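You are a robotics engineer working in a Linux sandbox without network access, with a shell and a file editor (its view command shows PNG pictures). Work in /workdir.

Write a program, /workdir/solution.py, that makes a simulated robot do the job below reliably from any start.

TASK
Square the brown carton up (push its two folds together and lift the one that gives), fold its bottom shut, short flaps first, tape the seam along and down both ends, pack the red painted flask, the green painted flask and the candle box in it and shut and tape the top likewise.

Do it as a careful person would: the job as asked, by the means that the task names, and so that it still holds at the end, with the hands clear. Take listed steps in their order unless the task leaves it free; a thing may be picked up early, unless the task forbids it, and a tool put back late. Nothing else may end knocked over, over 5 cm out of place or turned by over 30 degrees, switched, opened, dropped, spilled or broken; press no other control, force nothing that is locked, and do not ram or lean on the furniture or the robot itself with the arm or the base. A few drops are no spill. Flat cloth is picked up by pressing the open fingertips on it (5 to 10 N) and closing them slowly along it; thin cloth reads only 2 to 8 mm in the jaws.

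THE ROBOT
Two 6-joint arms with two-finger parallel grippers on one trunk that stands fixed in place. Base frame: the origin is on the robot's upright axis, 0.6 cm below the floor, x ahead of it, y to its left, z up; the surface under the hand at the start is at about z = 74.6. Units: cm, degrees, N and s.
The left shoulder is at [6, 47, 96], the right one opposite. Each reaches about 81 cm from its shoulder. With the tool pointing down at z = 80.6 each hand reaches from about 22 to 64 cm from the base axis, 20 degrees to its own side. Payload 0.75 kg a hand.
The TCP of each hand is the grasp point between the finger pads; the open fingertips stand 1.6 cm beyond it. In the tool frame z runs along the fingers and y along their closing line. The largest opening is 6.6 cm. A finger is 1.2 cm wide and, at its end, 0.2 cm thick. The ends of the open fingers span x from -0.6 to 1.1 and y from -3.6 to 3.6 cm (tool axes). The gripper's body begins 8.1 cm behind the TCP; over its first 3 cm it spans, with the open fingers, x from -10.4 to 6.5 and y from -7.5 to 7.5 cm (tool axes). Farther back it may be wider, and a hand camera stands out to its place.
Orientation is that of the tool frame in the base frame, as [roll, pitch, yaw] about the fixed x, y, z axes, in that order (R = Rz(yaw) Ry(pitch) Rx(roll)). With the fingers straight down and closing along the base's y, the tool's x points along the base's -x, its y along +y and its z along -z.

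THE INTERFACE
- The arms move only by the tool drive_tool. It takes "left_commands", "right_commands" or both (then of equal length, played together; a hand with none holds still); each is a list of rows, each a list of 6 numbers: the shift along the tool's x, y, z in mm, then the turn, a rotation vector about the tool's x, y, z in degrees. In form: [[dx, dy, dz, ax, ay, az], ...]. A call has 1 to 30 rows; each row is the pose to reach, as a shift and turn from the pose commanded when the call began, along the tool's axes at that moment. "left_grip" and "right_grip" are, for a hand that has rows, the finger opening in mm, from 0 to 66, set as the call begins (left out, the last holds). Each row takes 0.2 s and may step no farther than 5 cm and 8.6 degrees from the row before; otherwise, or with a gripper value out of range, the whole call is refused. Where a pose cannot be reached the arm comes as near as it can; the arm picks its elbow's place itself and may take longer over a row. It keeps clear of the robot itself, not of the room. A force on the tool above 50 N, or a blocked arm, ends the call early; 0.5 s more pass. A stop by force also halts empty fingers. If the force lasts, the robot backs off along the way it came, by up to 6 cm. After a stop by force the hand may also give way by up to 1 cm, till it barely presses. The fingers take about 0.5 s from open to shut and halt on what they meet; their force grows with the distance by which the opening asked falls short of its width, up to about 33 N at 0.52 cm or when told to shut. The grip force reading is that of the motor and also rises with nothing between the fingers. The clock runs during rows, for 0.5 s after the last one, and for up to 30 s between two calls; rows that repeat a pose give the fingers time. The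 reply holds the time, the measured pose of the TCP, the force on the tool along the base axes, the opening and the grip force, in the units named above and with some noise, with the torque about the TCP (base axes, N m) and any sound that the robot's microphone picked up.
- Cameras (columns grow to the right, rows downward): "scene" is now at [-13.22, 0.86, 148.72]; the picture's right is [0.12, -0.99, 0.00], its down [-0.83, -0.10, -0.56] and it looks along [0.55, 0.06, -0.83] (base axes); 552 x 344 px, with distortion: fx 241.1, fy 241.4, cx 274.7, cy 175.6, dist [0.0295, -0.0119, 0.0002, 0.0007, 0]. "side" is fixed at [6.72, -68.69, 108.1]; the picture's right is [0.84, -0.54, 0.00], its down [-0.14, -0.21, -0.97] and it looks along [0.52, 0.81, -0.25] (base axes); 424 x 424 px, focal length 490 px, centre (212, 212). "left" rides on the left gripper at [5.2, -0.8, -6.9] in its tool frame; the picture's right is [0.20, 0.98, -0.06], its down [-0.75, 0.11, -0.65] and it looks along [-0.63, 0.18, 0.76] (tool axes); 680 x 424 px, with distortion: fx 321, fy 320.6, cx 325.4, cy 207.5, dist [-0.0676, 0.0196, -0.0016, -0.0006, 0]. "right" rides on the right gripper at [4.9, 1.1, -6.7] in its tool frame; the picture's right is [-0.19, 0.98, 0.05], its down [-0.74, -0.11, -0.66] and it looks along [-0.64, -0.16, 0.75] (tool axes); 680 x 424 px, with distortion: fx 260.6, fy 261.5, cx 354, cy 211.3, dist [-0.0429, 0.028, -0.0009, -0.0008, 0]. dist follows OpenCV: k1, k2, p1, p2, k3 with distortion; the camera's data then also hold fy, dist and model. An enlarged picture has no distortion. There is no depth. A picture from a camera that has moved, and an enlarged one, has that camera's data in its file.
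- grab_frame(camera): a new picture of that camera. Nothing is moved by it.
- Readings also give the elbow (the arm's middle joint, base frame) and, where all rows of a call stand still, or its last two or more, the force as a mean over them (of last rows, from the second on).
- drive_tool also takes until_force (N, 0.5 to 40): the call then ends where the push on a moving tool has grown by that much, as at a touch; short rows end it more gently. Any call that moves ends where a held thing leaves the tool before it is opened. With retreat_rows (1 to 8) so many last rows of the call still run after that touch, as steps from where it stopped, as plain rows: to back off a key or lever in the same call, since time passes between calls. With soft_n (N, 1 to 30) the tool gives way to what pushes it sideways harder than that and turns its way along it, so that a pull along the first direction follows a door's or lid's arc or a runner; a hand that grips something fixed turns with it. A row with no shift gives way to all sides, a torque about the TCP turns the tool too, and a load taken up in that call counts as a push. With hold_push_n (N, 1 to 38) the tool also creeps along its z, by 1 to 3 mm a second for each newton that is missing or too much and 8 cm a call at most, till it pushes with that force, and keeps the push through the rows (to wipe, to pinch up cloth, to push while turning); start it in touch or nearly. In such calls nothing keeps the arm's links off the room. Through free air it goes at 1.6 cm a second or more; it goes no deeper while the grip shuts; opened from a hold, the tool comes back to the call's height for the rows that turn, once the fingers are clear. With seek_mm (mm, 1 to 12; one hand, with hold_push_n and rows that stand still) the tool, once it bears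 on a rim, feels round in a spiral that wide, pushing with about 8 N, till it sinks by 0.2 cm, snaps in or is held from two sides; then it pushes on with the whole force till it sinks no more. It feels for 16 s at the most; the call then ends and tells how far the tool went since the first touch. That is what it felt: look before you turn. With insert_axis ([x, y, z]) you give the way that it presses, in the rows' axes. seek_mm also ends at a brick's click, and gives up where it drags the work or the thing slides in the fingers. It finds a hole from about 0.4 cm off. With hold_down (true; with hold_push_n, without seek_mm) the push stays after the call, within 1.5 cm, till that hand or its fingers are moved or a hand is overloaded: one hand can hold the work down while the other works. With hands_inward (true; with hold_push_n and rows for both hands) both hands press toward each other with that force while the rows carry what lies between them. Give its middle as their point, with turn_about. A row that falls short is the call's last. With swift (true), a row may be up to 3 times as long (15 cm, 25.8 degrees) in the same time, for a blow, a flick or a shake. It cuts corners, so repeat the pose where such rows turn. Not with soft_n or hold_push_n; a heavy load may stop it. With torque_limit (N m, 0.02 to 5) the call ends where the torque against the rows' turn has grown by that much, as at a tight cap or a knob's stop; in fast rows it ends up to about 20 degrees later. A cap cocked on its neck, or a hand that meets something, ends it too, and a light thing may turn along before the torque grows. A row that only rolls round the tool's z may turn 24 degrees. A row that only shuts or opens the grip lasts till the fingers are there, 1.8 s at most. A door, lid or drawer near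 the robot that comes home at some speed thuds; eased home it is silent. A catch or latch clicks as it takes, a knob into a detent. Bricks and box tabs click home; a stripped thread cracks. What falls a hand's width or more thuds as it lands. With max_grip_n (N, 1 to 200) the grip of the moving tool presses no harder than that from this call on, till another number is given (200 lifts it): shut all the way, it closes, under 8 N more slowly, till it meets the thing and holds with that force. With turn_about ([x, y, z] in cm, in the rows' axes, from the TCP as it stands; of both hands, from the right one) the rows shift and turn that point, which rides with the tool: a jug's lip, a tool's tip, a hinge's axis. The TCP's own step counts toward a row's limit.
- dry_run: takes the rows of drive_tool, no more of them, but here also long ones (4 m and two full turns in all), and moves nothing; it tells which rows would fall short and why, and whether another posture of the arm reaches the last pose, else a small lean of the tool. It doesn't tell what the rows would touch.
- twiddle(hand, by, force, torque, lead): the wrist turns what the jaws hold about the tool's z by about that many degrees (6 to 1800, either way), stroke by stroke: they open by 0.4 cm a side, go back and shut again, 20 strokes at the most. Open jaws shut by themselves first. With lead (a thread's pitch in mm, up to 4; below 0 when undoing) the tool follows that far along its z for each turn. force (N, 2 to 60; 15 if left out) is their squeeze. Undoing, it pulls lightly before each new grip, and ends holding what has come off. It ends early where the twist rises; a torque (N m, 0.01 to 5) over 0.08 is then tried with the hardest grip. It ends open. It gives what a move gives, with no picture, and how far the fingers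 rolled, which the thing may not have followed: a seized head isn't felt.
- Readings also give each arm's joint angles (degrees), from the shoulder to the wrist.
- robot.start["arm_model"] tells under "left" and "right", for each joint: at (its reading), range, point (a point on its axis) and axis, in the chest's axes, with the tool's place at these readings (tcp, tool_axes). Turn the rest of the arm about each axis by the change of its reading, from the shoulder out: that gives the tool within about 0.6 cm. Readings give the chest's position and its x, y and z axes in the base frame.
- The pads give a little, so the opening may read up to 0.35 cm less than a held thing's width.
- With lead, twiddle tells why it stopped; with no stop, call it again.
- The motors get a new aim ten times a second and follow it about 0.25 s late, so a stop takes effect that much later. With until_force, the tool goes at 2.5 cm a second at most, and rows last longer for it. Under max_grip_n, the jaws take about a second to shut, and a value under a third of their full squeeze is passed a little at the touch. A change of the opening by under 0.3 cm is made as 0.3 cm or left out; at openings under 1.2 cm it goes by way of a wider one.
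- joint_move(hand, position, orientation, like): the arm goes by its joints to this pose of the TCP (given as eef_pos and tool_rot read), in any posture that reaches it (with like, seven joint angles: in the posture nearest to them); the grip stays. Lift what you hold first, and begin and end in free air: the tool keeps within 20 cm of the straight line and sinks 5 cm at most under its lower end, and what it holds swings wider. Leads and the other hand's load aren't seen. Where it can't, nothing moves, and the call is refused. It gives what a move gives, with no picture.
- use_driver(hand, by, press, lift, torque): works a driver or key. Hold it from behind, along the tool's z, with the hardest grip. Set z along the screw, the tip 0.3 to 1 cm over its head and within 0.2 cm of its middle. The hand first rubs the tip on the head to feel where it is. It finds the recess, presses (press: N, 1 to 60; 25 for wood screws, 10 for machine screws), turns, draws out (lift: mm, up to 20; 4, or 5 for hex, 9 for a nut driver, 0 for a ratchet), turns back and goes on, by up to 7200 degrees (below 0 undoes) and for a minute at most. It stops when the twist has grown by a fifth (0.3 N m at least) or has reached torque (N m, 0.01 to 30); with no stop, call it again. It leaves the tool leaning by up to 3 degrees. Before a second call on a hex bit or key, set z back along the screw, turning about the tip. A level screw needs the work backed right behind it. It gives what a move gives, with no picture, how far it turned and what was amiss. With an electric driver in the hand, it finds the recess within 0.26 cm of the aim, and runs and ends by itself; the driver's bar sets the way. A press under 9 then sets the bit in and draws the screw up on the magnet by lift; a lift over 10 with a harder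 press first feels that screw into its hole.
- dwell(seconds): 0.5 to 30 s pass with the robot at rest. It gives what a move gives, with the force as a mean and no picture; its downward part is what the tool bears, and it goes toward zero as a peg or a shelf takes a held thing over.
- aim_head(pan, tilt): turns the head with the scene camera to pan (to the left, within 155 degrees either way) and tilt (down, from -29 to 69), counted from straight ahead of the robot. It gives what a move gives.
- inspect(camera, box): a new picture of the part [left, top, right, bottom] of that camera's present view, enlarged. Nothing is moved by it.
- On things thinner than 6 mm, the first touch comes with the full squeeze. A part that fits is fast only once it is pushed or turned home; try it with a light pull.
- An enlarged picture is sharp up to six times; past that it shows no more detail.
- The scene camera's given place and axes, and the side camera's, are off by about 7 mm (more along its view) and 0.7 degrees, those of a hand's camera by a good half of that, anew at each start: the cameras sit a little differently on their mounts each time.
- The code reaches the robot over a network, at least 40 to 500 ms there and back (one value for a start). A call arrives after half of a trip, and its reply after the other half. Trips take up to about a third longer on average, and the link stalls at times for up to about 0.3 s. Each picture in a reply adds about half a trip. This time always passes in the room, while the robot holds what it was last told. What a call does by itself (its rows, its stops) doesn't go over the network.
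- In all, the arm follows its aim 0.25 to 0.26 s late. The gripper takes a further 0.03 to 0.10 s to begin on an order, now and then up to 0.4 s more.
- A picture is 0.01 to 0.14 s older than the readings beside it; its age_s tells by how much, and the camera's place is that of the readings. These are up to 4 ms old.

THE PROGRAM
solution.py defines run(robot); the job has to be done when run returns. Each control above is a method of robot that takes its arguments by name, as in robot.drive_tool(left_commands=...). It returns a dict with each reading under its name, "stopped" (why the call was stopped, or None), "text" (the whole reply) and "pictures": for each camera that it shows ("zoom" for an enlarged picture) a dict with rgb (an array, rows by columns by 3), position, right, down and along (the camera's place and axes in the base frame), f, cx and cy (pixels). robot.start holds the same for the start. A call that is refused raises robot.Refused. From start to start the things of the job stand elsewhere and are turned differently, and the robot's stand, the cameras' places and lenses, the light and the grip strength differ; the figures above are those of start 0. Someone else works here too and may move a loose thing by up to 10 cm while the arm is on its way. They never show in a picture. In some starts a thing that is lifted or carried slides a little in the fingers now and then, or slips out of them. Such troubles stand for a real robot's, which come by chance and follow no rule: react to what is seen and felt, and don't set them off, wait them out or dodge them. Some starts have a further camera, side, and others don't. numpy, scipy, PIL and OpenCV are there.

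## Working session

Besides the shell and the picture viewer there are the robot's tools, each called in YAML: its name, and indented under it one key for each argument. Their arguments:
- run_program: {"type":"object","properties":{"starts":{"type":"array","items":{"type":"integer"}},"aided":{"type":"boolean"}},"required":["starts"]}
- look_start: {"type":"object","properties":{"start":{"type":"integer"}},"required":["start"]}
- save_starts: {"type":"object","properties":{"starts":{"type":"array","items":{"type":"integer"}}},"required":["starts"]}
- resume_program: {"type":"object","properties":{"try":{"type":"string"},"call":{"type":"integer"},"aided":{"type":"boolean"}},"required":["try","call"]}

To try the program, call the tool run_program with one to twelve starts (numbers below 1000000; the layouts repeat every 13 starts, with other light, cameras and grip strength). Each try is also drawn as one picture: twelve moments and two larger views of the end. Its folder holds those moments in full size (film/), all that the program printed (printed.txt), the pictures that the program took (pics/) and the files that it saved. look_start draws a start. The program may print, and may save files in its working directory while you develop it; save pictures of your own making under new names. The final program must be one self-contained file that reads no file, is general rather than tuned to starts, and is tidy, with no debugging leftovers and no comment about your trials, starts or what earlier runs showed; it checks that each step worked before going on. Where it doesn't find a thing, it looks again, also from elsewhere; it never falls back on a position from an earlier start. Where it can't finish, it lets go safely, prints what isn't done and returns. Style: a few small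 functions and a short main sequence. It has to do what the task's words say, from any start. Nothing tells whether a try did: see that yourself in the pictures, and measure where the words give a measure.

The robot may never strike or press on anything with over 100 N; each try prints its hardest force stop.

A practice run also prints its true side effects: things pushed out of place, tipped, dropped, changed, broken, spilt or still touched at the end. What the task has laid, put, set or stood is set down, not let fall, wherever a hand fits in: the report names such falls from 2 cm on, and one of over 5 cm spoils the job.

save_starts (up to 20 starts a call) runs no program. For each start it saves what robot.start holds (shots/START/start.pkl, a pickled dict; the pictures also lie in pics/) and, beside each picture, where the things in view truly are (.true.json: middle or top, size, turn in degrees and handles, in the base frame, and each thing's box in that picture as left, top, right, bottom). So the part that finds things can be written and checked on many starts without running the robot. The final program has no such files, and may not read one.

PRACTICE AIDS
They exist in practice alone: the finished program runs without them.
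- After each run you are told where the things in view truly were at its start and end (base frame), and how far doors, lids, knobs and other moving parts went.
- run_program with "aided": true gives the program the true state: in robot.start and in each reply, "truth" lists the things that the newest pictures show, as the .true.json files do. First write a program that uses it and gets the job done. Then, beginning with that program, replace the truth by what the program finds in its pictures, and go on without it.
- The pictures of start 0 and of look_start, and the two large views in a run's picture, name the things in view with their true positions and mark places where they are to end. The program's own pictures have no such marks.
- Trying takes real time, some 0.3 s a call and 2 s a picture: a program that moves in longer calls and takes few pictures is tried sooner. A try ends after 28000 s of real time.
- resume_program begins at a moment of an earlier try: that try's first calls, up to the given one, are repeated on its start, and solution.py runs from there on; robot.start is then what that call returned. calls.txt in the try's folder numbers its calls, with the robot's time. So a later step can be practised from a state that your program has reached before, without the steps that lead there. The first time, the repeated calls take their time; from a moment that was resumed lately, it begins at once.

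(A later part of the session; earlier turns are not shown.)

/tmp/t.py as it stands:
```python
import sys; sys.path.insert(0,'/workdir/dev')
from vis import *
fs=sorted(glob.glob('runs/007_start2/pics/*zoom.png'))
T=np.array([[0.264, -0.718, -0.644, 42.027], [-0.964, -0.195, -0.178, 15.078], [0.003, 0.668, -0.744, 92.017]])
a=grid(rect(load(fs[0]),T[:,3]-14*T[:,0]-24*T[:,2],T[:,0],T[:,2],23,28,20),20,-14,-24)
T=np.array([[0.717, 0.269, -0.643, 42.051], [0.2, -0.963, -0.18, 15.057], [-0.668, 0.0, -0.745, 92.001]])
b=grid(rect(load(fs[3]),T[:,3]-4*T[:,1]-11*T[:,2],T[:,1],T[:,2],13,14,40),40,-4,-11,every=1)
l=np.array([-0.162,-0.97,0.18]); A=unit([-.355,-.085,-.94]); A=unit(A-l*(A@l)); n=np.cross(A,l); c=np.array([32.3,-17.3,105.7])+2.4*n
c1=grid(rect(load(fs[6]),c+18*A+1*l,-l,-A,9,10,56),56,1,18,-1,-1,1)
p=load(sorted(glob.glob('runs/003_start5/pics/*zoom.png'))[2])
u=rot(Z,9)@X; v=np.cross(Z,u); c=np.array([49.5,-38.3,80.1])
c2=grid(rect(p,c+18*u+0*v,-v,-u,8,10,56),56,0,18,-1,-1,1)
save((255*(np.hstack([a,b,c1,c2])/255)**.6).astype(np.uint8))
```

```bash
cd /workdir && wc -l src/*.py && cat src/a_base.py
```

```text
  291 src/a_base.py
  304 src/b_vision.py
  106 src/c_square.py
  252 src/c_steps.py
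  142 src/c_tape.py
  148 src/d_job.py
  144 src/dbg.py
   16 src/t.py
    7 src/t2.py
   12 src/t3.py
   13 src/t4.py
   11 src/t5.py
   11 src/t6.py
   12 src/t7.py
   16 src/t8.py
   11 src/t9.py
   15 src/t_all.py
   12 src/t_reach.py
   12 src/t_scan.py
 1535 total
import re
from functools import partial
from itertools import cycle

import cv2
import numpy as np
from scipy.ndimage import gaussian_filter1d, map_coordinates
from scipy.optimize import least_squares
from scipy.spatial.transform import Rotation

# ---------------------------------------------------------------- geometry (cm, degrees, N)

X, Y, Z = np.eye(3)
NONE = np.zeros(3)
DOWN = np.diag([-1., 1, -1])
TIP = 1.6  # fingertips beyond the TCP
inv, norm = np.linalg.inv, np.linalg.norm


class Failed(Exception):
    """A step could not be done."""


def cosd(a):
    return np.cos(np.radians(a))


def sind(a):
    return np.sin(np.radians(a))


def wrap(a, period=360):
    return (a + period / 2) % period - period / 2


def heading(v):
    return np.degrees(np.arctan2(v[1], v[0]))


def rot(axis, a):
    return cv2.Rodrigues(np.radians(a) / norm(axis) * np.asarray(axis, float))[0]


def rotvec(R):
    return Rotation.from_matrix(R).as_rotvec(degrees=True)


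def turned(v):
    return cv2.Rodrigues(np.radians(np.asarray(v, float)))[0]


def pose(p=NONE, R=np.eye(3)):
    T = np.eye(4)
    T[:3, :3], T[:3, 3] = R, p
    return T


def place(T, points):
    return np.asarray(points, float) @ T[:3, :3].T + T[:3, 3]


def shift(T, d):
    return pose(d) @ T


def blend(A, B, k):
    return pose(A[:3, 3] + k * (B - A)[:3, 3], A[:3, :3] @ turned(k * rotvec(A[:3, :3].T @ B[:3, :3])))


def tips(frame, p, toward, tilt, roll=0):
    """TCP pose with the fingertips at p of a frame, pointing toward a heading, tilted from straight down."""
    return frame @ pose(p, rot(Z, toward) @ rot(Y, -tilt) @ DOWN @ rot(Z, roll)) @ pose(-TIP * Z)


# ---------------------------------------------------------------- the arms

SIDE = {"left": 1, "right": -1}
SHOULDER = {hand: np.array([6, 47 * s, 96.]) for hand, s in SIDE.items()}
UPPER, FORE, PALM, KINK = 30.58, 30., 20., 11.25
LOW = np.array([-175, -104, 22, -175, -105, -175.])
HIGH = np.array([175, 70, 178, 175, 126, 175.])
PLAY = np.array([.12, .84, .52, .27, .27, .25])  # how far friction leaves each joint behind
SAG = np.array([0, .6, .45, .65, .4, 0])  # droop for 30 cm of lever
STIFF = np.array([130, 400, 400, 120, 120, 15.])  # N cm a degree


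def chain(hand, q):
    """TCP pose for six joint angles, and a point and the axis of each joint."""
    s, S = SIDE[hand], SHOULDER[hand]
    A = rot(Z, -s * q[0])
    E = S + UPPER * (A @ rot(Y, q[1] + KINK))[:, 2]
    C = A @ rot(Y, q[1] + q[2])
    W = E + FORE * C[:, 2]
    D = C @ rot(Z, -s * q[3])
    G = D @ rot(Y, q[4]) @ rot(Z, -s * q[5])
    axes = [-s * Z, A[:, 1], A[:, 1], -s * C[:, 2], D[:, 1], -s * G[:, 2]]
    return pose(W + PALM * G[:, 2], G), np.array([S, S, E, W, W, W]), np.array(axes)


def forward(hand, q):
    return chain(hand, q)[0]


def inverse(hand, T, flip=False):
    """Joint angles for a TCP pose; flip takes the posture with the wrist bent the other way."""
    s = SIDE[hand]
    w = T[:3, 3] - PALM * T[:3, 2] - SHOULDER[hand]
    d = min(norm(w), UPPER + FORE - .01)
    rise = np.degrees(np.arctan2(norm(w[:2]), w[2]) - np.arccos((UPPER**2 + d * d - FORE**2) / (2 * UPPER * d)))
    bend = 180 - np.degrees(np.arccos((UPPER**2 + FORE**2 - d * d) / (2 * UPPER * FORE)))
    M = (rot(Z, heading(w)) @ rot(Y, rise + bend)).T @ T[:3, :3]
    a, b, c = heading(M[:, 2]), np.degrees(np.arccos(np.clip(M[2, 2], -1, 1))), heading([-M[2, 0], M[2, 1]])
    if flip:
        a, b, c = wrap(a + 180), -b, wrap(c + 180)
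    return np.array([-s * heading(w), rise - KINK, bend + KINK, -s * a, b, -s * c])


def leeway(hand, way, flip):
    """Degrees by which a row of poses keeps off the joint limits and off the straight wrist."""
    Q = np.array([inverse(hand, T, flip) for T in way])
    if len(Q) > 1 and abs(np.diff(Q, axis=0)).max() > 150:
        return -99.
    return min((Q - LOW).min(), (HIGH - Q).min(), abs(Q[:, 4]).min() - 5)


def best_leeway(hand, way):
    return max(leeway(hand, way, False), leeway(hand, way, True))


def stretch(hand, T):
    """Measure of the arm's weight on its shoulder at a pose."""
    points = chain(hand, inverse(hand, T))[1] - SHOULDER[hand]
    return norm(points[3, :2]) + .6 * norm(points[2, :2])


class Arm:
    """What is known of one arm and what it was last told."""

    def __init__(self, hand):
        self.hand = hand
        self.zero = np.zeros(6)  # true minus read joint angles
        self.play = np.zeros(6)  # side of its friction band that each joint is on
        self.force, self.point = NONE, TIP * Z  # push on the work, and where on the tool it acts
        self.load, self.middle = 0., NONE  # weight carried, and where on the tool it acts
        self.goal = self.sent = None

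    def command(self, q):
        """Pose to ask for so that the soft joints end up at q while they bear their loads."""
        q = q - self.zero
        T, points, axes = chain(self.hand, q)

        def torque(at, force):
            return (np.cross(at - points, force) * axes).sum(1)

        mass = np.array([(T[:3, 3] + points[3]) / 2] * 3 + [T[:3, 3]] * 3)
        loads = torque(place(T, self.point), self.force) + torque(place(T, self.middle), self.load * Z)
        q = q + SAG * torque(mass, Z) / 30 + loads / STIFF + self.play * PLAY
        return forward(self.hand, q.clip(LOW + 1, HIGH - 1))


class Arms:
    """Moves the hands through true poses, making up for joint offsets, friction and give."""

    def __init__(self, robot):
        self.robot, self.heard = robot, []
        self.arm = {hand: Arm(hand) for hand in SIDE}
        self.now = robot.dwell(seconds=.5)
        for hand in SIDE:
            self.restart(hand)
            self.anchor(hand)

    def read(self, hand):
        return np.delete(self.now[hand + "_joint angles"], 2)

    def at(self, hand):
        return forward(hand, self.read(hand) + self.arm[hand].zero)

    def goal(self, hand):
        return forward(hand, self.arm[hand].goal)

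    def miss(self, hand):
        """From where the working point of the tool should be to where it is."""
        return place(self.at(hand) - self.goal(hand), self.arm[hand].point)

    def opening(self, hand):
        return self.now[hand + "_grip_width"]

    def restart(self, hand):
        """Go on from where the hand has stopped."""
        arm = self.arm[hand]
        arm.force, arm.play = NONE, np.zeros(6)
        arm.goal, arm.sent = self.read(hand) + arm.zero, forward(hand, self.read(hand))

    def anchor(self, hand):
        """Give the present goal as an absolute pose, so that later rows count from a known one."""
        arm = self.arm[hand]
        T = arm.command(arm.goal)
        angles = Rotation.from_matrix(T[:3, :3]).as_euler("xyz", degrees=True)
        self.now = self.robot.joint_move(hand=hand, position=T[:3, 3].tolist(), orientation=angles.tolist(),
                                         like=np.insert(arm.goal - arm.zero, 2, 0).tolist())
        arm.sent = T

    def drive(self, rows, **options):
        """Play rows of (joint angles, push) for one hand or both."""
        count = max(map(len, rows.values()))
        if any(((q < LOW - 7) | (q > HIGH + 7)).any() for way in rows.values() for q, _ in way):
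            raise Failed("the place is out of reach")
        for first in range(0, count, 30):
            for hand, way in rows.items():
                arm, commands = self.arm[hand], []
                back = inv(arm.sent)
                for i in range(first, min(first + 30, count)):
                    q, arm.force = way[min(i, len(way) - 1)]
                    arm.play = np.clip(arm.play + np.clip((q - arm.goal) / .1, -1.4, 1.4), -1, 1)
                    arm.goal, arm.sent = q, arm.command(q)
                    step = back @ arm.sent
                    commands.append([*map(float, 10 * step[:3, 3]), *map(float, rotvec(step[:3, :3]))])
                options[hand + "_commands"] = commands
            self.now = self.robot.drive_tool(**options)
            self.heard += re.findall(r"\w+", " ".join(re.findall(r"^heard:(.*)", self.now["text"], re.M)))
            if self.now["stopped"] or "out of reach" in self.now["text"]:
                raise Failed(self.now["stopped"] or "the place is out of reach")

    def move(self, left=None, right=None, step=2., turn=5., push=None, hold=0, **options):
        """Go in straight lines through one pose or a list; push gives a hand's force, for all or for each."""
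        ways = {h: np.reshape(w, (-1, 4, 4)) for h, w in (("left", left), ("right", right)) if w is not None}
        forces = {h: np.reshape((push or {}).get(h, NONE), (-1, 3)) for h in ways}
        last = {h: (self.goal(h), self.arm[h].force) for h in ways}
        rows = {h: [] for h in ways}
        for i in range(max(map(len, ways.values()))):
            aims = {h: (ways[h][:i + 1][-1], forces[h][:i + 1][-1]) for h in ways}
            count = 1
            for h, (T, force) in aims.items():
                change = inv(last[h][0]) @ T
                length = norm(change[:3, 3]) + norm(force - last[h][1]) / 4
                count = max(count, int(np.ceil(max(length / step, norm(rotvec(change[:3, :3])) / turn))))
            for h, (T, force) in aims.items():
                for k in np.linspace(0, 1, count + 1)[1:]:
                    q = inverse(h, blend(last[h][0], T, k), self.arm[h].goal[4] < 0)
                    rows[h].append((q, last[h][1] + k * (force - last[h][1])))
            last = aims
        self.drive({h: way + way[-1:] * hold for h, way in rows.items()}, **options)

    def sweep(self, hand, T, flip, point, step):
        """Rows that take a point of the tool straight to its place in T while the wrist joints turn evenly."""
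        start, end = self.arm[hand].goal, inverse(hand, T, flip)
        a, b = place(self.goal(hand), point), place(T, point)
        count = int(max(norm(b - a) / step, abs(end - start).max() / (3 * step))) + 1
        while count < 200:
            way = [start]
            for k in np.linspace(0, 1, count + 1)[1:]:
                q = start + k * (end - start)
                for _ in range(8):
                    now, points, axes = chain(hand, q)
                    J = np.radians(np.cross(axes[:3], place(now, point) - points[:3])).T
                    miss = a + k * (b - a) - place(now, point)
                    q[:3] += np.linalg.solve(J.T @ J + 1e-3 * np.eye(3), J.T @ miss)
                    q[1:3] = np.maximum(q[1:3], np.min([[-20, LOW[2] + 6], start[1:3], end[1:3]], axis=0))
                way.append(q)
            turns = [forward(hand, q)[:3, :3] for q in way]
            if max(norm(rotvec(A.T @ B)) for A, B in zip(turns, turns[1:])) < 6.5:
                return [(q, NONE) for q in way[1:]]
            count += count // 4 + 1
        raise Failed("the place is out of reach")

    def fly(self, left=None, right=None, step=3., point=NONE, flip=None, **options):
        """Go through free air to the first of some poses, in the posture that suits them all."""
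        rows = {}
        for hand, way in (("left", left), ("right", right)):
            if way is not None:
                way = np.reshape(way, (-1, 4, 4))
                better = leeway(hand, way, False) < min(15, leeway(hand, way, True) - 1)
                rows[hand] = self.sweep(hand, way[0], better if flip is None else flip, point, step)
        self.drive(rows, **options)
        for hand in rows:
            if (abs(self.read(hand) + self.arm[hand].zero - self.arm[hand].goal) > [2, 4, 6, 20, 20, 20]).any():
                self.anchor(hand)

    def grip(self, hand, mm, **options):
        self.drive({hand: [(self.arm[hand].goal, self.arm[hand].force)] * 4}, **{hand + "_grip": mm}, **options)

    def back_off(self, hand):
        """Draw the hand back and up, as far as it reaches well."""
        T = self.goal(hand)
        way = [shift(T, d * (Z - T[:3, 2]) / norm(Z - T[:3, 2])) for d in range(2, 16, 2)]
        self.move(**{hand: [T] + [T for T in way if inverse(hand, T)[2] > 50]}, step=1.)

    def park(self, *hands, **options):
        """Take the hands out of the head camera's view of the work."""
        self.fly(**{h: pose([32, 40 * SIDE[h], 108], DOWN) for h in hands}, **options)
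```

```bash
cd /workdir && cat src/c_square.py src/d_job.py src/t.py src/dbg.py mk.sh
```

```text
# ---------------------------------------------------------------- squaring up

FLAT = .62  # the middle of the flat carton over the table


def lying(shear):
    """Middle of the carton in the frame that it had when flat, once it is opened by shear."""
    return pose([7.5 * (cosd(shear) - 1), 0, 7.5 * (sind(shear) - sind(2))])


def lying_shape(shear, up=0.):
    return [(brown, place(lying(shear), carton(shear)) + up * Z)]


def roomy_place(eyes, flat):
    """A pose near by for the flat carton, square to the robot and with room for the fingers at both folds."""
    view = eyes.scene(flat[:3, 3], 30)
    busy = np.float32(np.nan_to_num(brown(view)) + green(view) > .5)
    cv2.fillConvexPoly(busy, cv2.convexHull(np.int32(view.project(place(flat, 1.03 * np.vstack(carton(2)))))), 0)
    needs = np.vstack([block(np.linspace(-a, a, 50), np.linspace(-b, b, 12), [0]) for a, b in ((18, 12.5), (23.5, 5))])
    wish = np.array([np.clip(flat[0, 3] - 2, 40, 43), -11, flat[2, 3]])

    def at(change):
        return pose(wish + change * [1, 1, 0], rot(Z, change[2] - 90))

    def cost(change):
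        return np.nansum(sample(busy, view.project(place(at(change), needs)))) + norm(change / [2, 3, 8])**2

    return at(min(block(range(-1, 7), range(-8, 9), range(-15, 16, 5)), key=cost))


def slide_flat(arms, flat, goal):
    """Drag the flat carton over the table under the fingertips of both hands."""
    def hands(frame, up=0.):
        return tips(frame, [-13, -5, .25 + up], 40, 13), tips(frame, [12, -5, .4 + up], 120, 13)

    press = {"left": -5 * Z, "right": -4 * Z}
    arms.fly(*zip(hands(flat, 8), hands(goal)), left_grip=50, right_grip=50)
    arms.move(*hands(flat, 1))
    arms.move(*hands(flat), push=press, step=.5)
    arms.move(*zip(*(hands(blend(flat, goal, k)) for k in (.25, .5, .75, 1))), push=press, step=.7)
    dbg('slid')
    arms.move(*zip(hands(goal), hands(goal, 2)), step=.7)
    arms.move(*hands(goal, 10))
    arms.park(*SIDE)


def at_folds(flat, first, hook, a, gap=0., up=(0, 0)):
    """Both hands' poses with the carton opened from first to a; a right fingertip reaches by hook below its fold."""
    advance = (flat[1, 3] + 18) * ramp(a, max(first, 62), 90)
    frame = flat @ pose([advance - 17.5, 0, -FLAT])
    tilt, z, lean = np.interp(a, [45, 90], [25, 45]), np.interp(a, [55, 90], [.1, 2]), 12 + 3.5 * hook
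    stop = [z * cosd(a) - BOARD * sind(a) - .6 * cosd(tilt) - gap, 0, z + up[0]]
    fold = np.array([20 + 15 * cosd(a) + gap, 0, BOARD + 15 * sind(a) + up[1]])
    fold -= [hook * min(cosd(a) / sind(a) - .2, .25), 0, hook] + 3.3 * rot(Y, lean)[:, 0]
    return tips(frame, stop, 0, tilt), tips(frame, fold, 180, lean, 90)


def squeeze(arms, hands, angles, force, down=0., step=.4):
    """Push the folds together through some angles; gives how far apart they then are."""
    u = np.cross(hands(90)[0][:3, 1], Z)
    arms.move(*zip(*map(hands, angles)), push={"left": force * u, "right": -force * u - np.outer(down, Z)}, step=step)
    dbg(f'sq {angles[-1]:.0f} {force}')
    return norm(place(arms.at("left"), [-.6, 0, TIP]) - place(arms.at("right"), [0, -3.3, TIP]))


def reach_folds(arms, hands, a):
    arms.fly(*zip(hands(a, 1, (10 + a / 8, 10)), hands(90)), left_grip=50, right_grip=66)
    arms.move(*hands(a, 1, (2, 3)))
    arms.move(*zip(hands(a, 1), hands(a)), step=.5)


def crack_open(arms, flat, hook):
    """Push the folds of the flat carton together and lift the right one until the creases have given."""
    hands = partial(at_folds, flat, 2, hook)
    reach_folds(arms, hands, 2)
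    squeeze(arms, hands, [2], 7)
    flat_length = squeeze(arms, hands, [11], 7)
    squeeze(arms, hands, [11], 17)
    rest = 28 if squeeze(arms, hands, [28], 8) < flat_length - .55 else 2
    if rest > 2:
        squeeze(arms, hands, [40, 55, 70], 6, step=.7)
        squeeze(arms, hands, [55, 40], 1, step=.8)
    squeeze(arms, hands, [rest], 0)
    arms.move(*zip(hands(rest, 1.5), hands(rest, 1.5, (12, 12))), step=1.)
    arms.park(*SIDE)


def push_square(arms, flat, shear):
    """Push the opened carton on past square, by as much as the card springs back."""
    hands = partial(at_folds, flat, shear, 1.7)

    def right(angles, down, step):
        arms.move(right=[hands(a)[1] for a in angles], push={"right": -np.outer(down, Z + flat[:3, 0] / 5)}, step=step)

    reach_folds(arms, hands, shear)
    squeeze(arms, hands, np.linspace(shear, 95, 8), 6, [0, 0, 0, 0, 1, 3, 6, 12], .7)
    arms.move(left=hands(95, 1)[0], step=.7)
    arms.move(left=hands(95, 9, (16, 0))[0])
    arms.park("left")
    right([105, 115, 125, 135], [12, 11, 9, 8], .6)
    arms.robot.dwell(seconds=5)
    right([125, 115, 105, 95, 90], [2, 1, 0, 0, 0], .7)
    arms.move(right=[hands(90, 1, (0, z))[1] for z in (1, 6)], step=1.)
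    arms.park("right")

# ---------------------------------------------------------------- the job

UP, SPLAYED, SHUT, SPRUNG = (90, 0, 0, 0), (90, -51, 0, 0), (90, 90, 90, 90), (90, 52, 52, 87)
ITEMS = {"green flask": (partial(flask_shape, green), 2.2, 5.7), "red flask": (partial(flask_shape, red), 2.2, 5.7),
         "candle box": (candles_shape, 2.05, 4.5)}  # shape, height of its middle, width
SLOTS = (-6.2, 0, 30), (.4, 0, 10), (-2.8, 3.2, 20)


def box_shape(under, shear, right, left, ends):
    """The standing carton in its box frame, by the angles of its walls and upper flaps."""
    return [(brown, place(pose(-WALL / 2 * Z, rot(X, 90)), carton(shear, (right, ends, left, ends), [under] * 4)))]


class Job:
    """The steps of the job; each looks first, and can be begun again after it failed."""

    def __init__(self, robot):
        self.arms = Arms(robot)
        self.eyes = Eyes(self.arms)
        self.gun = TapeGun(self.arms, self.eyes)
        self.flat = self.spot = self.box = self.gun_home = None
        self.height = ON_FLAPS

    def on_table(self, x, y, z):
        return pose([x, y, self.spot[2, 3] + z])

    def see_lying(self, *shears):
        self.flat, (shear,) = self.eyes.find("carton", lying_shape, self.flat, 18, 42, np.c_[list(shears)], [10])
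        return shear

    def see_box(self, *states):
        shape = partial(box_shape, 0 if self.height == ON_FLAPS else 90)
        self.box, angles = self.eyes.find("box", shape, self.box, 17, 42, states, [4, 8, 8, 3])
        return angles

    def see_gun(self):
        return self.eyes.find("tape gun", gun_shape, self.on_table(46, -42, 2.9), 19)[0]

    def survey(self):
        self.arms.park(*SIDE, left_grip=66, right_grip=66)
        ahead = pose([43, -11, 74.6 + FLAT], rot(Z, -90))
        flat, (_, up) = self.eyes.find("carton", lying_shape, ahead, 18, 60, [(2, 0)], [.1, 2])
        self.flat = self.eyes.calibrate(shift(flat, up * Z))
        x = np.clip(self.flat[0, 3] - 3, 37, 41)
        self.spot = pose([x, -4.5, self.flat[2, 3] - FLAT], rot(Z, np.interp(x, [37, 41], [148, 146])))
        self.gun_home = self.see_gun()

    def square(self):
        hooks = cycle([-.1, -.25, .1])
        for _ in range(10):
            shear = self.see_lying(2, 25, 55, 88)
            if shear > 87:
                return
            goal = roomy_place(self.eyes, self.flat) if shear < 10 else self.flat
            if norm(spread(inv(goal) @ self.flat) / [2, 2.5, 1, 1, 1, 8]) > 1:
                slide_flat(self.arms, self.flat, goal)
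            elif shear < 10:
                crack_open(self.arms, self.flat, next(hooks))
            else:
                push_square(self.arms, self.flat, shear)
        raise Failed("the carton does not stay square")

    def stand(self):
        shear = self.see_lying(88)
        stand_up(self.arms, self.flat @ lying(shear), self.spot)
        self.box = shift(self.spot, self.height * Z)

    def centre(self, *states):
        """Look at the box, and bring it back to where both hands reach it well if it has strayed."""
        for _ in range(3):
            angles, aim = self.see_box(*states), shift(self.spot, self.height * Z)
            if angles[2] > 20 or norm(spread(inv(aim) @ self.box) / [2.5, 2.5, 1, 1, 1, 6]) < 1:
                return angles
            drag_box(self.arms, self.box, aim)
        return self.see_box(*states)

    def fold(self, right):
        _, right, left, _ = self.centre((90, right, 0, 0), (90, right, 0, 55), (90, right, 45, 85), SPRUNG, SHUT)
        if left < 20:
            fold_short_flaps(self.arms, self.box)
            crease_left_flap(self.arms, self.box)
        fold_long_flaps(self.arms, self.box, 15 - min(right, 52))
        if min(self.see_box(SHUT, SPRUNG)[1:3]) < 75:
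            raise Failed("the flaps are not down")

    def shut(self, right):
        for _ in range(2):
            self.fold(right)
            mark('tape')
            self.gun.take(self.see_gun())
            unbroken = self.gun.tape(self.box)
            self.gun.put_back(self.gun_home)
            if min(self.see_box(SHUT, SPRUNG)[1:3]) < 75:
                raise Failed("the tape does not hold the flaps")
            if not is_taped(self.arms, self.eyes, self.box):
                raise Failed("the tape has gaps")
            if unbroken:
                return
            print('# broken strip')

    def turn_over(self):
        self.see_box(SHUT)
        self.spot[1, 3] = -3.3
        roll_over(self.arms, shift(self.box, -8.3 * Z), shift(self.spot, (8.3 + BOARD / 2) * Z))
        self.see_box(SHUT)
        if tape_shows(self.eyes.scene(self.box[:3, 3], 15), self.box).mean() > .75:
            raise Failed("the box is still bottom up")
        self.height = ON_BOTTOM
        self.box = shift(self.spot, self.height * Z)

    def open_top(self):
        if self.centre(UP, SPLAYED)[1] > -40:
            splay_flap(self.arms, self.box)

    def pack(self, name, slot):
        shape, height, width = ITEMS[name]
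        self.centre(SPLAYED)
        item, (size,) = self.eyes.find(name, shape, self.on_table(47, 25, height), 8, 180, [[0]], [.06])
        pick_item(self.arms, item, width * (1 + size))
        put_item(self.arms, self.box, *slot)
        items_in(self.box)
        self.arms.park("left")

    def retreat(self):
        """Let go of the work, put the tool back and take the hands away."""
        arms = self.arms
        if arms.opening("right") < 1:
            self.gun.let_go()
        arms.arm["left"].load = 0.
        for hand in SIDE:
            arms.restart(hand)
            arms.anchor(hand)
            if not arms.arm[hand].load and arms.opening(hand) > .12:
                arms.grip(hand, min(66, 10 * arms.opening(hand) + 20))
        for hand in SIDE:
            arms.back_off(hand)
        arms.park("left")
        if self.gun.grip is not None:
            self.gun.put_back(self.gun_home)
        arms.park("right")

    def steps(self):
        return [("find the carton", self.survey), ("square it up", self.square), ("stand it up", self.stand),
                ("shut and tape the bottom", partial(self.shut, UP[1])), ("turn it over", self.turn_over),
                ("open the top", self.open_top),
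                *((f"pack the {name}", partial(self.pack, name, slot)) for name, slot in zip(ITEMS, SLOTS)),
                ("shut and tape the top", partial(self.shut, SPLAYED[1]))]
def run(robot):
    import traceback
    job=make_job(robot); steps=job.steps(); ZOOM[1:]=np.array([40,-6,86.]),22
    def why(e): return f"{SPY.n} "+'>'.join(t.name for t in traceback.extract_tb(e.__traceback__)[1:5])+' '+repr(e)[:110]
    try:
        for job.at in range(job.at,LAST):
            for k in range(TRIES):
                log('==',steps[job.at][0],SPY.n+1); SPY.dwell(seconds=.5)
                try: steps[job.at][1](); break
                except (Failed,robot.Refused) as e:
                    print('FAILED',why(e)); dbg('failed'); job.retreat(); dbg('retreated')
            else: print('gave up'); break
        else: print('all done')
    except Exception as e: print('CRASH',why(e),traceback.extract_tb(e.__traceback__)[-1].line)
    quiet()
LAST=10; TRIES=2

# ---- debugging
import pickle,os,json
np.set_printoptions(precision=2,suppress=True,linewidth=200)
def fm(v,n=1): return ','.join('-' if x is None else f'{x:.{n}f}' for x in v) if v is not None else 'None'
def dproject(pic,P):
    P=np.atleast_2d(P)-pic['position']; z=P@pic['along']
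    return np.c_[pic['cx']+pic['f']*(P@pic['right'])/z,pic['cy']+pic['f']*(P@pic['down'])/z]
LIM=set(); MARGIN={}; BASE=0; STATE=None; STATES={}; KEEP={}
class Spy:
    def __init__(s,robot):
        s.snd=""; s.robot=robot; s.start=robot.start; s.Refused=robot.Refused; s.truth={}; s.pics={}; s.note(robot.start); s.arms=None; s.n=BASE; s.snd=''
    def note(s,r):
        for t in r.get('truth') or []: s.truth[t['name'].replace('brown carton ','')]=t
        s.pics.update(r.get('pictures',{}))
        if r.get('stopped'): print('  STOPPED',s.n,r['stopped'][:130])
        for l in r['text'].split('\n'):
            if l.startswith('heard'): s.snd=getattr(s,'snd','')+l[6:]
            elif not l.startswith(('time_s','left_','right_','chest','head pan','left joints','right joints')) and 'of its own' not in l and not l.startswith(('stopped in','stops so')) and l.strip() not in('','taken') and l not in LIM: LIM.add(l); print('  TXT',s.n,l.replace('approached as far as the arm can','')[:150])
        return r
    def __getattr__(s,n):
        def f(**k):
            s.n+=1
            if n=='joint_move' and s.arms and abs(s.arms.read(k['hand'])+s.arms.arm[k['hand']].zero-s.arms.arm[k['hand']].goal).max()>.1: log('  jm',k['hand'],s.n,fm(s.arms.read(k['hand'])+s.arms.arm[k['hand']].zero-s.arms.arm[k['hand']].goal))
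            r=s.note(getattr(s.robot,n)(**k))
            if s.arms:
                STATES[s.n]=pickle.dumps(({h:vars(a) for h,a in s.arms.arm.items()},keep()))
                pickle.dump(STATES,open('states.pkl','wb'))
            return r
        return f
    def zoom(s,cam,P,rad):
        if cam not in s.pics or cam in SIDE:
            try: s.grab_frame(camera=cam)
            except s.Refused: return s.zoom('scene',P,rad)
        pic=s.pics[cam]; u,v=dproject(pic,np.array(P,float))[0]; H,W=pic['rgb'].shape[:2]
        r=rad*pic['f']/((np.array(P)-pic['position'])@pic['along'])
        try: return s.inspect(camera=cam,box=[max(0,int(u-r*W/H)),max(0,int(v-r)),min(W,int(u+r*W/H)),min(H,int(v+r))])['pictures']['zoom']
        except s.Refused: pass
_drive=Arms.drive
def drive(self,rows,**k):
    for h,w in rows.items():
        Q=np.array([self.arm[h].goal]+[q for q,f in w])-self.arm[h].zero
        m=np.minimum(Q-LOW,HIGH-Q); i=m.min(1).argmin()
        import traceback; st=[t for t in traceback.extract_stack() if t.filename.endswith('solution.py') or 'solution' in t.filename]
        if len(st)>1: key=(st[1].name,h); o=MARGIN.get(key,np.full(7,999.)); MARGIN[key]=np.minimum(o,np.r_[m.min(0),abs(Q[:,4]).min()])
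        if m.min()<3 or abs(np.diff(Q,axis=0)).max()>25:
            if (st[1].name,h) not in LIM: LIM.add((st[1].name,h)); print('# LIMIT',h,fm(Q[i],0),'jump %.0f'%abs(np.diff(Q,axis=0)).max(),st[1].name,st[1].line[:60])
    return _drive(self,rows,**k)
Arms.drive=drive
ZOOM=['side',np.array([41,-3,88.]),22]
def dbg(tag,pic=True):
    s=SPY; a=s.arms
    if pic and ZOOM[0]:
        p=s.zoom(*ZOOM)
        if p: im=p['rgb'][...,::-1].copy(); cv2.putText(im,tag,(4,20),0,.7,(0,0,255),2); cv2.imwrite(f'd{s.n:04d}.jpg',im)
    t=s.truth; c=t.get('brown carton',{})
    parts=['C '+fm(c.get('centre'))+f" {c.get('yaw')} {c.get('tilt')}",'W'+fm([t.get('right wall',{}).get('now')],0),*[m[0]+fm([t.get(f'{n} {m} flap',{}).get('now') for n in('left','right','front','back')],0).replace('-0','0') for m in('bottom','top')],*[h[0]+fm(a.miss(h)) for h in SIDE],slip()]
    log(f'{tag} [{s.n}]',*[p for p in parts if p not in getattr(dbg,'last',[])],s.snd); s.snd=''; dbg.last=parts
def real_force(h='right'):
    a=SPY.arms; arm=a.arm[h]; p=place(a.at(h),arm.point)-SHOULDER[h]
    return (inverse(h,arm.sent,arm.goal[4]<0)[0]-a.read(h)[0])*STIFF[0]/norm(p[:2])
def slip():
    a=SPY.arms; g=SPY.truth.get('red tape gun')
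    if not(g and a.arm['right'].load>3): return ''
    M=inv(a.at('right')@inv(JOB.gun.grip))
    d=place(M,g['centre'])-place(M,g['handles'][0]); return 'slip '+fm(place(M,g['centre']))+f" {heading(d)-11.5:.0f} g{a.opening('right')}"
def true_carton():
    s=SPY; s.truth={k:v for k,v in s.truth.items() if 'wall' not in k and 'flap' not in k and k!='brown carton'}; s.grab_frame(camera='scene'); t=s.truth
    for f in('first.pkl','last.pkl')[os.path.exists('first.pkl'):]: pickle.dump(dict(s.arms.now,truth=list(t.values()),pictures=s.pics),open(f,'wb'))
    th=[t[n]['now'] if n!='back wall' else 180-t[n]['now'] for n in('left wall','right wall','back wall') if n in t]; th=th[0] if th else 90
    e=np.array([cosd(th),0,sind(th)]); r=10*X+.18*np.array([sind(th),0,-cosd(th)])
    W={'front':-7.5*e-.18*Z,'back':7.5*e+.18*Z,'right':r,'left':-r}; A=[];B=[]
    if 'brown carton' in t: A.append(W['front']); B.append(t['brown carton']['centre'])
    for n,w in W.items():
        if n+' wall' in t: A.append(w); B.append(t[n+' wall']['centre'])
        for m,k in(('top',1),('bottom',-1)):
            if f'{n} {m} flap' in t: A.append(w+k*Y*(4.2 if n in('left','right') else 4.55)); B.append(t[f'{n} {m} flap']['pivot'])
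    A=np.array(A); B=np.array(B); R=Rotation.align_vectors(B-B.mean(0),A-A.mean(0))[0].as_matrix()
    return pose(B.mean(0)-R@A.mean(0),R),th
def true_box():
    C,th=true_carton(); yaw=160+wrap(heading(C[:3,0])-160,180)
    return pose(C[:3,3]+4.55*Z,rot(Z,yaw))
def true_item(n):
    SPY.grab_frame(camera='scene'); t=[v for k,v in SPY.truth.items() if k.startswith(n)][0]
    return pose(t['centre'],rot(Z,t['yaw'])),t['size'][1]
def items_in(box):
    SPY.grab_frame(camera='left')
    log('  items',*[f"{k[:3]} {fm(place(inv(box),v['centre']))} {wrap(v['yaw']-heading(box[:3,1]),180):.0f} {v['tilt']};" for k,v in SPY.truth.items() if 'flask' in k or 'candle' in k])
def begin(robot,zero=None):
    global SPY
    SPY=Spy(robot); arms=SPY.arms=Arms(SPY)
    if zero:
        for h in SIDE: arms.arm[h].zero=np.array(zero[h]); arms.restart(h)
    if STATE:
        a,k=pickle.loads(STATE); KEEP.update(k)
        for h in SIDE: vars(arms.arm[h]).update(a[h])
    else:
        for h in SIDE: arms.anchor(h)
    return arms
DQ2={'left':[-.2,.4,-.5,1.8,-.8,-5.2],'right':[.1,.4,-.5,-.6,.8,1.9]}
SKIP=0
def quiet():
    SPY.aim_head(pan=150,tilt=-20)
    try:
        if JOB.gun.grip is None and norm(SPY.arms.goal('right')[:3,3]-[32,-40,108])<1: SPY.arms.move(right=pose([45,-62,122],rot(Z,-30)@rot(Y,-100)@DOWN@rot(Z,150)),step=4,turn=8)
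    except Exception: pass
SEEN=[]
def seen(name,view,shape,T,found,share):
    im=None
    for c,parts in shape(*found):
        if im is None: im=np.uint8(np.clip(view.rgb[...,::-1]*190,0,255)).copy()
        parts=[place(T,p) for p in parts]; w,n=outline(view,parts,4)
        for p in view.project(w@np.vstack(parts)): cv2.circle(im,tuple(np.int32(16*p.clip(-999,9999))),10,(255,255,0),-1,cv2.LINE_AA,4)
    cv2.imwrite(f'd{SPY.n:04d}s.jpg',im); pickle.dump(dict(view=dict(vars(view),rgb=np.float16(view.rgb)),T=T,name=name,found=found,truth=SPY.truth),open(f'v{SPY.n:04d}.pkl','wb'))
    log(f'# {name} [{SPY.n}] {fm(T[:3,3])} {heading(T[:3,0]):.0f} ({fm(found,0 if len(found)>1 else 2)}) s{share:.2f}')
def get_eyes(arms):
    eyes=Eyes(arms)
    if 'eyes' in KEEP: eyes.error=KEEP['eyes']
    KEEP['eyes']=eyes.error
    return eyes

JOB=None; _print=print
def log(*a):
    with open('log.txt','a') as f: _print(*a,file=f)
def print(*a):
    log(*a)
    if not str(a[0]).startswith(('# cal','# LIMIT')): _print(*a)
def keep():
    return dict({k:v for k,v in vars(JOB).items() if k not in('arms','eyes','gun')},error=JOB.eyes.error,grip=JOB.gun.grip) if JOB else {}
def make_job(robot):
    global SPY,JOB
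    SPY=Spy(robot); an=Arms.anchor
    if STATE: Arms.anchor=lambda *a:0
    job=Job(SPY); Arms.anchor=an; job.at=0; job.tries=0
    if STATE:
        a,k=pickle.loads(STATE); job.eyes.error=k.pop('error'); job.gun.grip=k.pop('grip',None); vars(job).update(k)
        for h in SIDE: vars(job.arms.arm[h]).update(a[h])
    JOB=job; SPY.arms=job.arms
    return job

def inhand():
    SPY.grab_frame(camera='left'); T=SPY.arms.at('left'); t=min([v for k,v in SPY.truth.items() if 'flask' in k or 'candle' in k],key=lambda v:norm(v['centre']-T[:3,3]))
    return f"in {fm(place(inv(T),t['centre']))} tilt {t['tilt']} low {t['foot_top_z'][0]-JOB.spot[2,3]:.1f}"
def mark(t): log('==',t,SPY.n)
#!/bin/bash
# mk.sh [test.py] [RUN CALL] : dev build of solution.py = src/[a-f]_*.py + dbg + test (+ arm state of that moment)
cd /workdir; cat src/[a-f]_*.py src/dbg.py ${1:-src/t.py} > solution.py
if [ -n "$3" ]; then python3 - "$2" "$3" >> solution.py <<'PY'
import sys,glob,pickle
f=glob.glob(f'/workdir/runs/{sys.argv[1]}*/states.pkl'); S=pickle.load(open(f[0],'rb')) if f else {}
if S: off=len(open(f[0].replace('states.pkl','calls.txt')).readlines())-max(S); S={k+off:v for k,v in S.items()}
print(f'BASE={sys.argv[2]}; STATE={S.get(int(sys.argv[2]))!r}')
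if int(sys.argv[2]) not in S: print('no state',file=sys.stderr)
PY
fi
python3 -m py_compile solution.py
```

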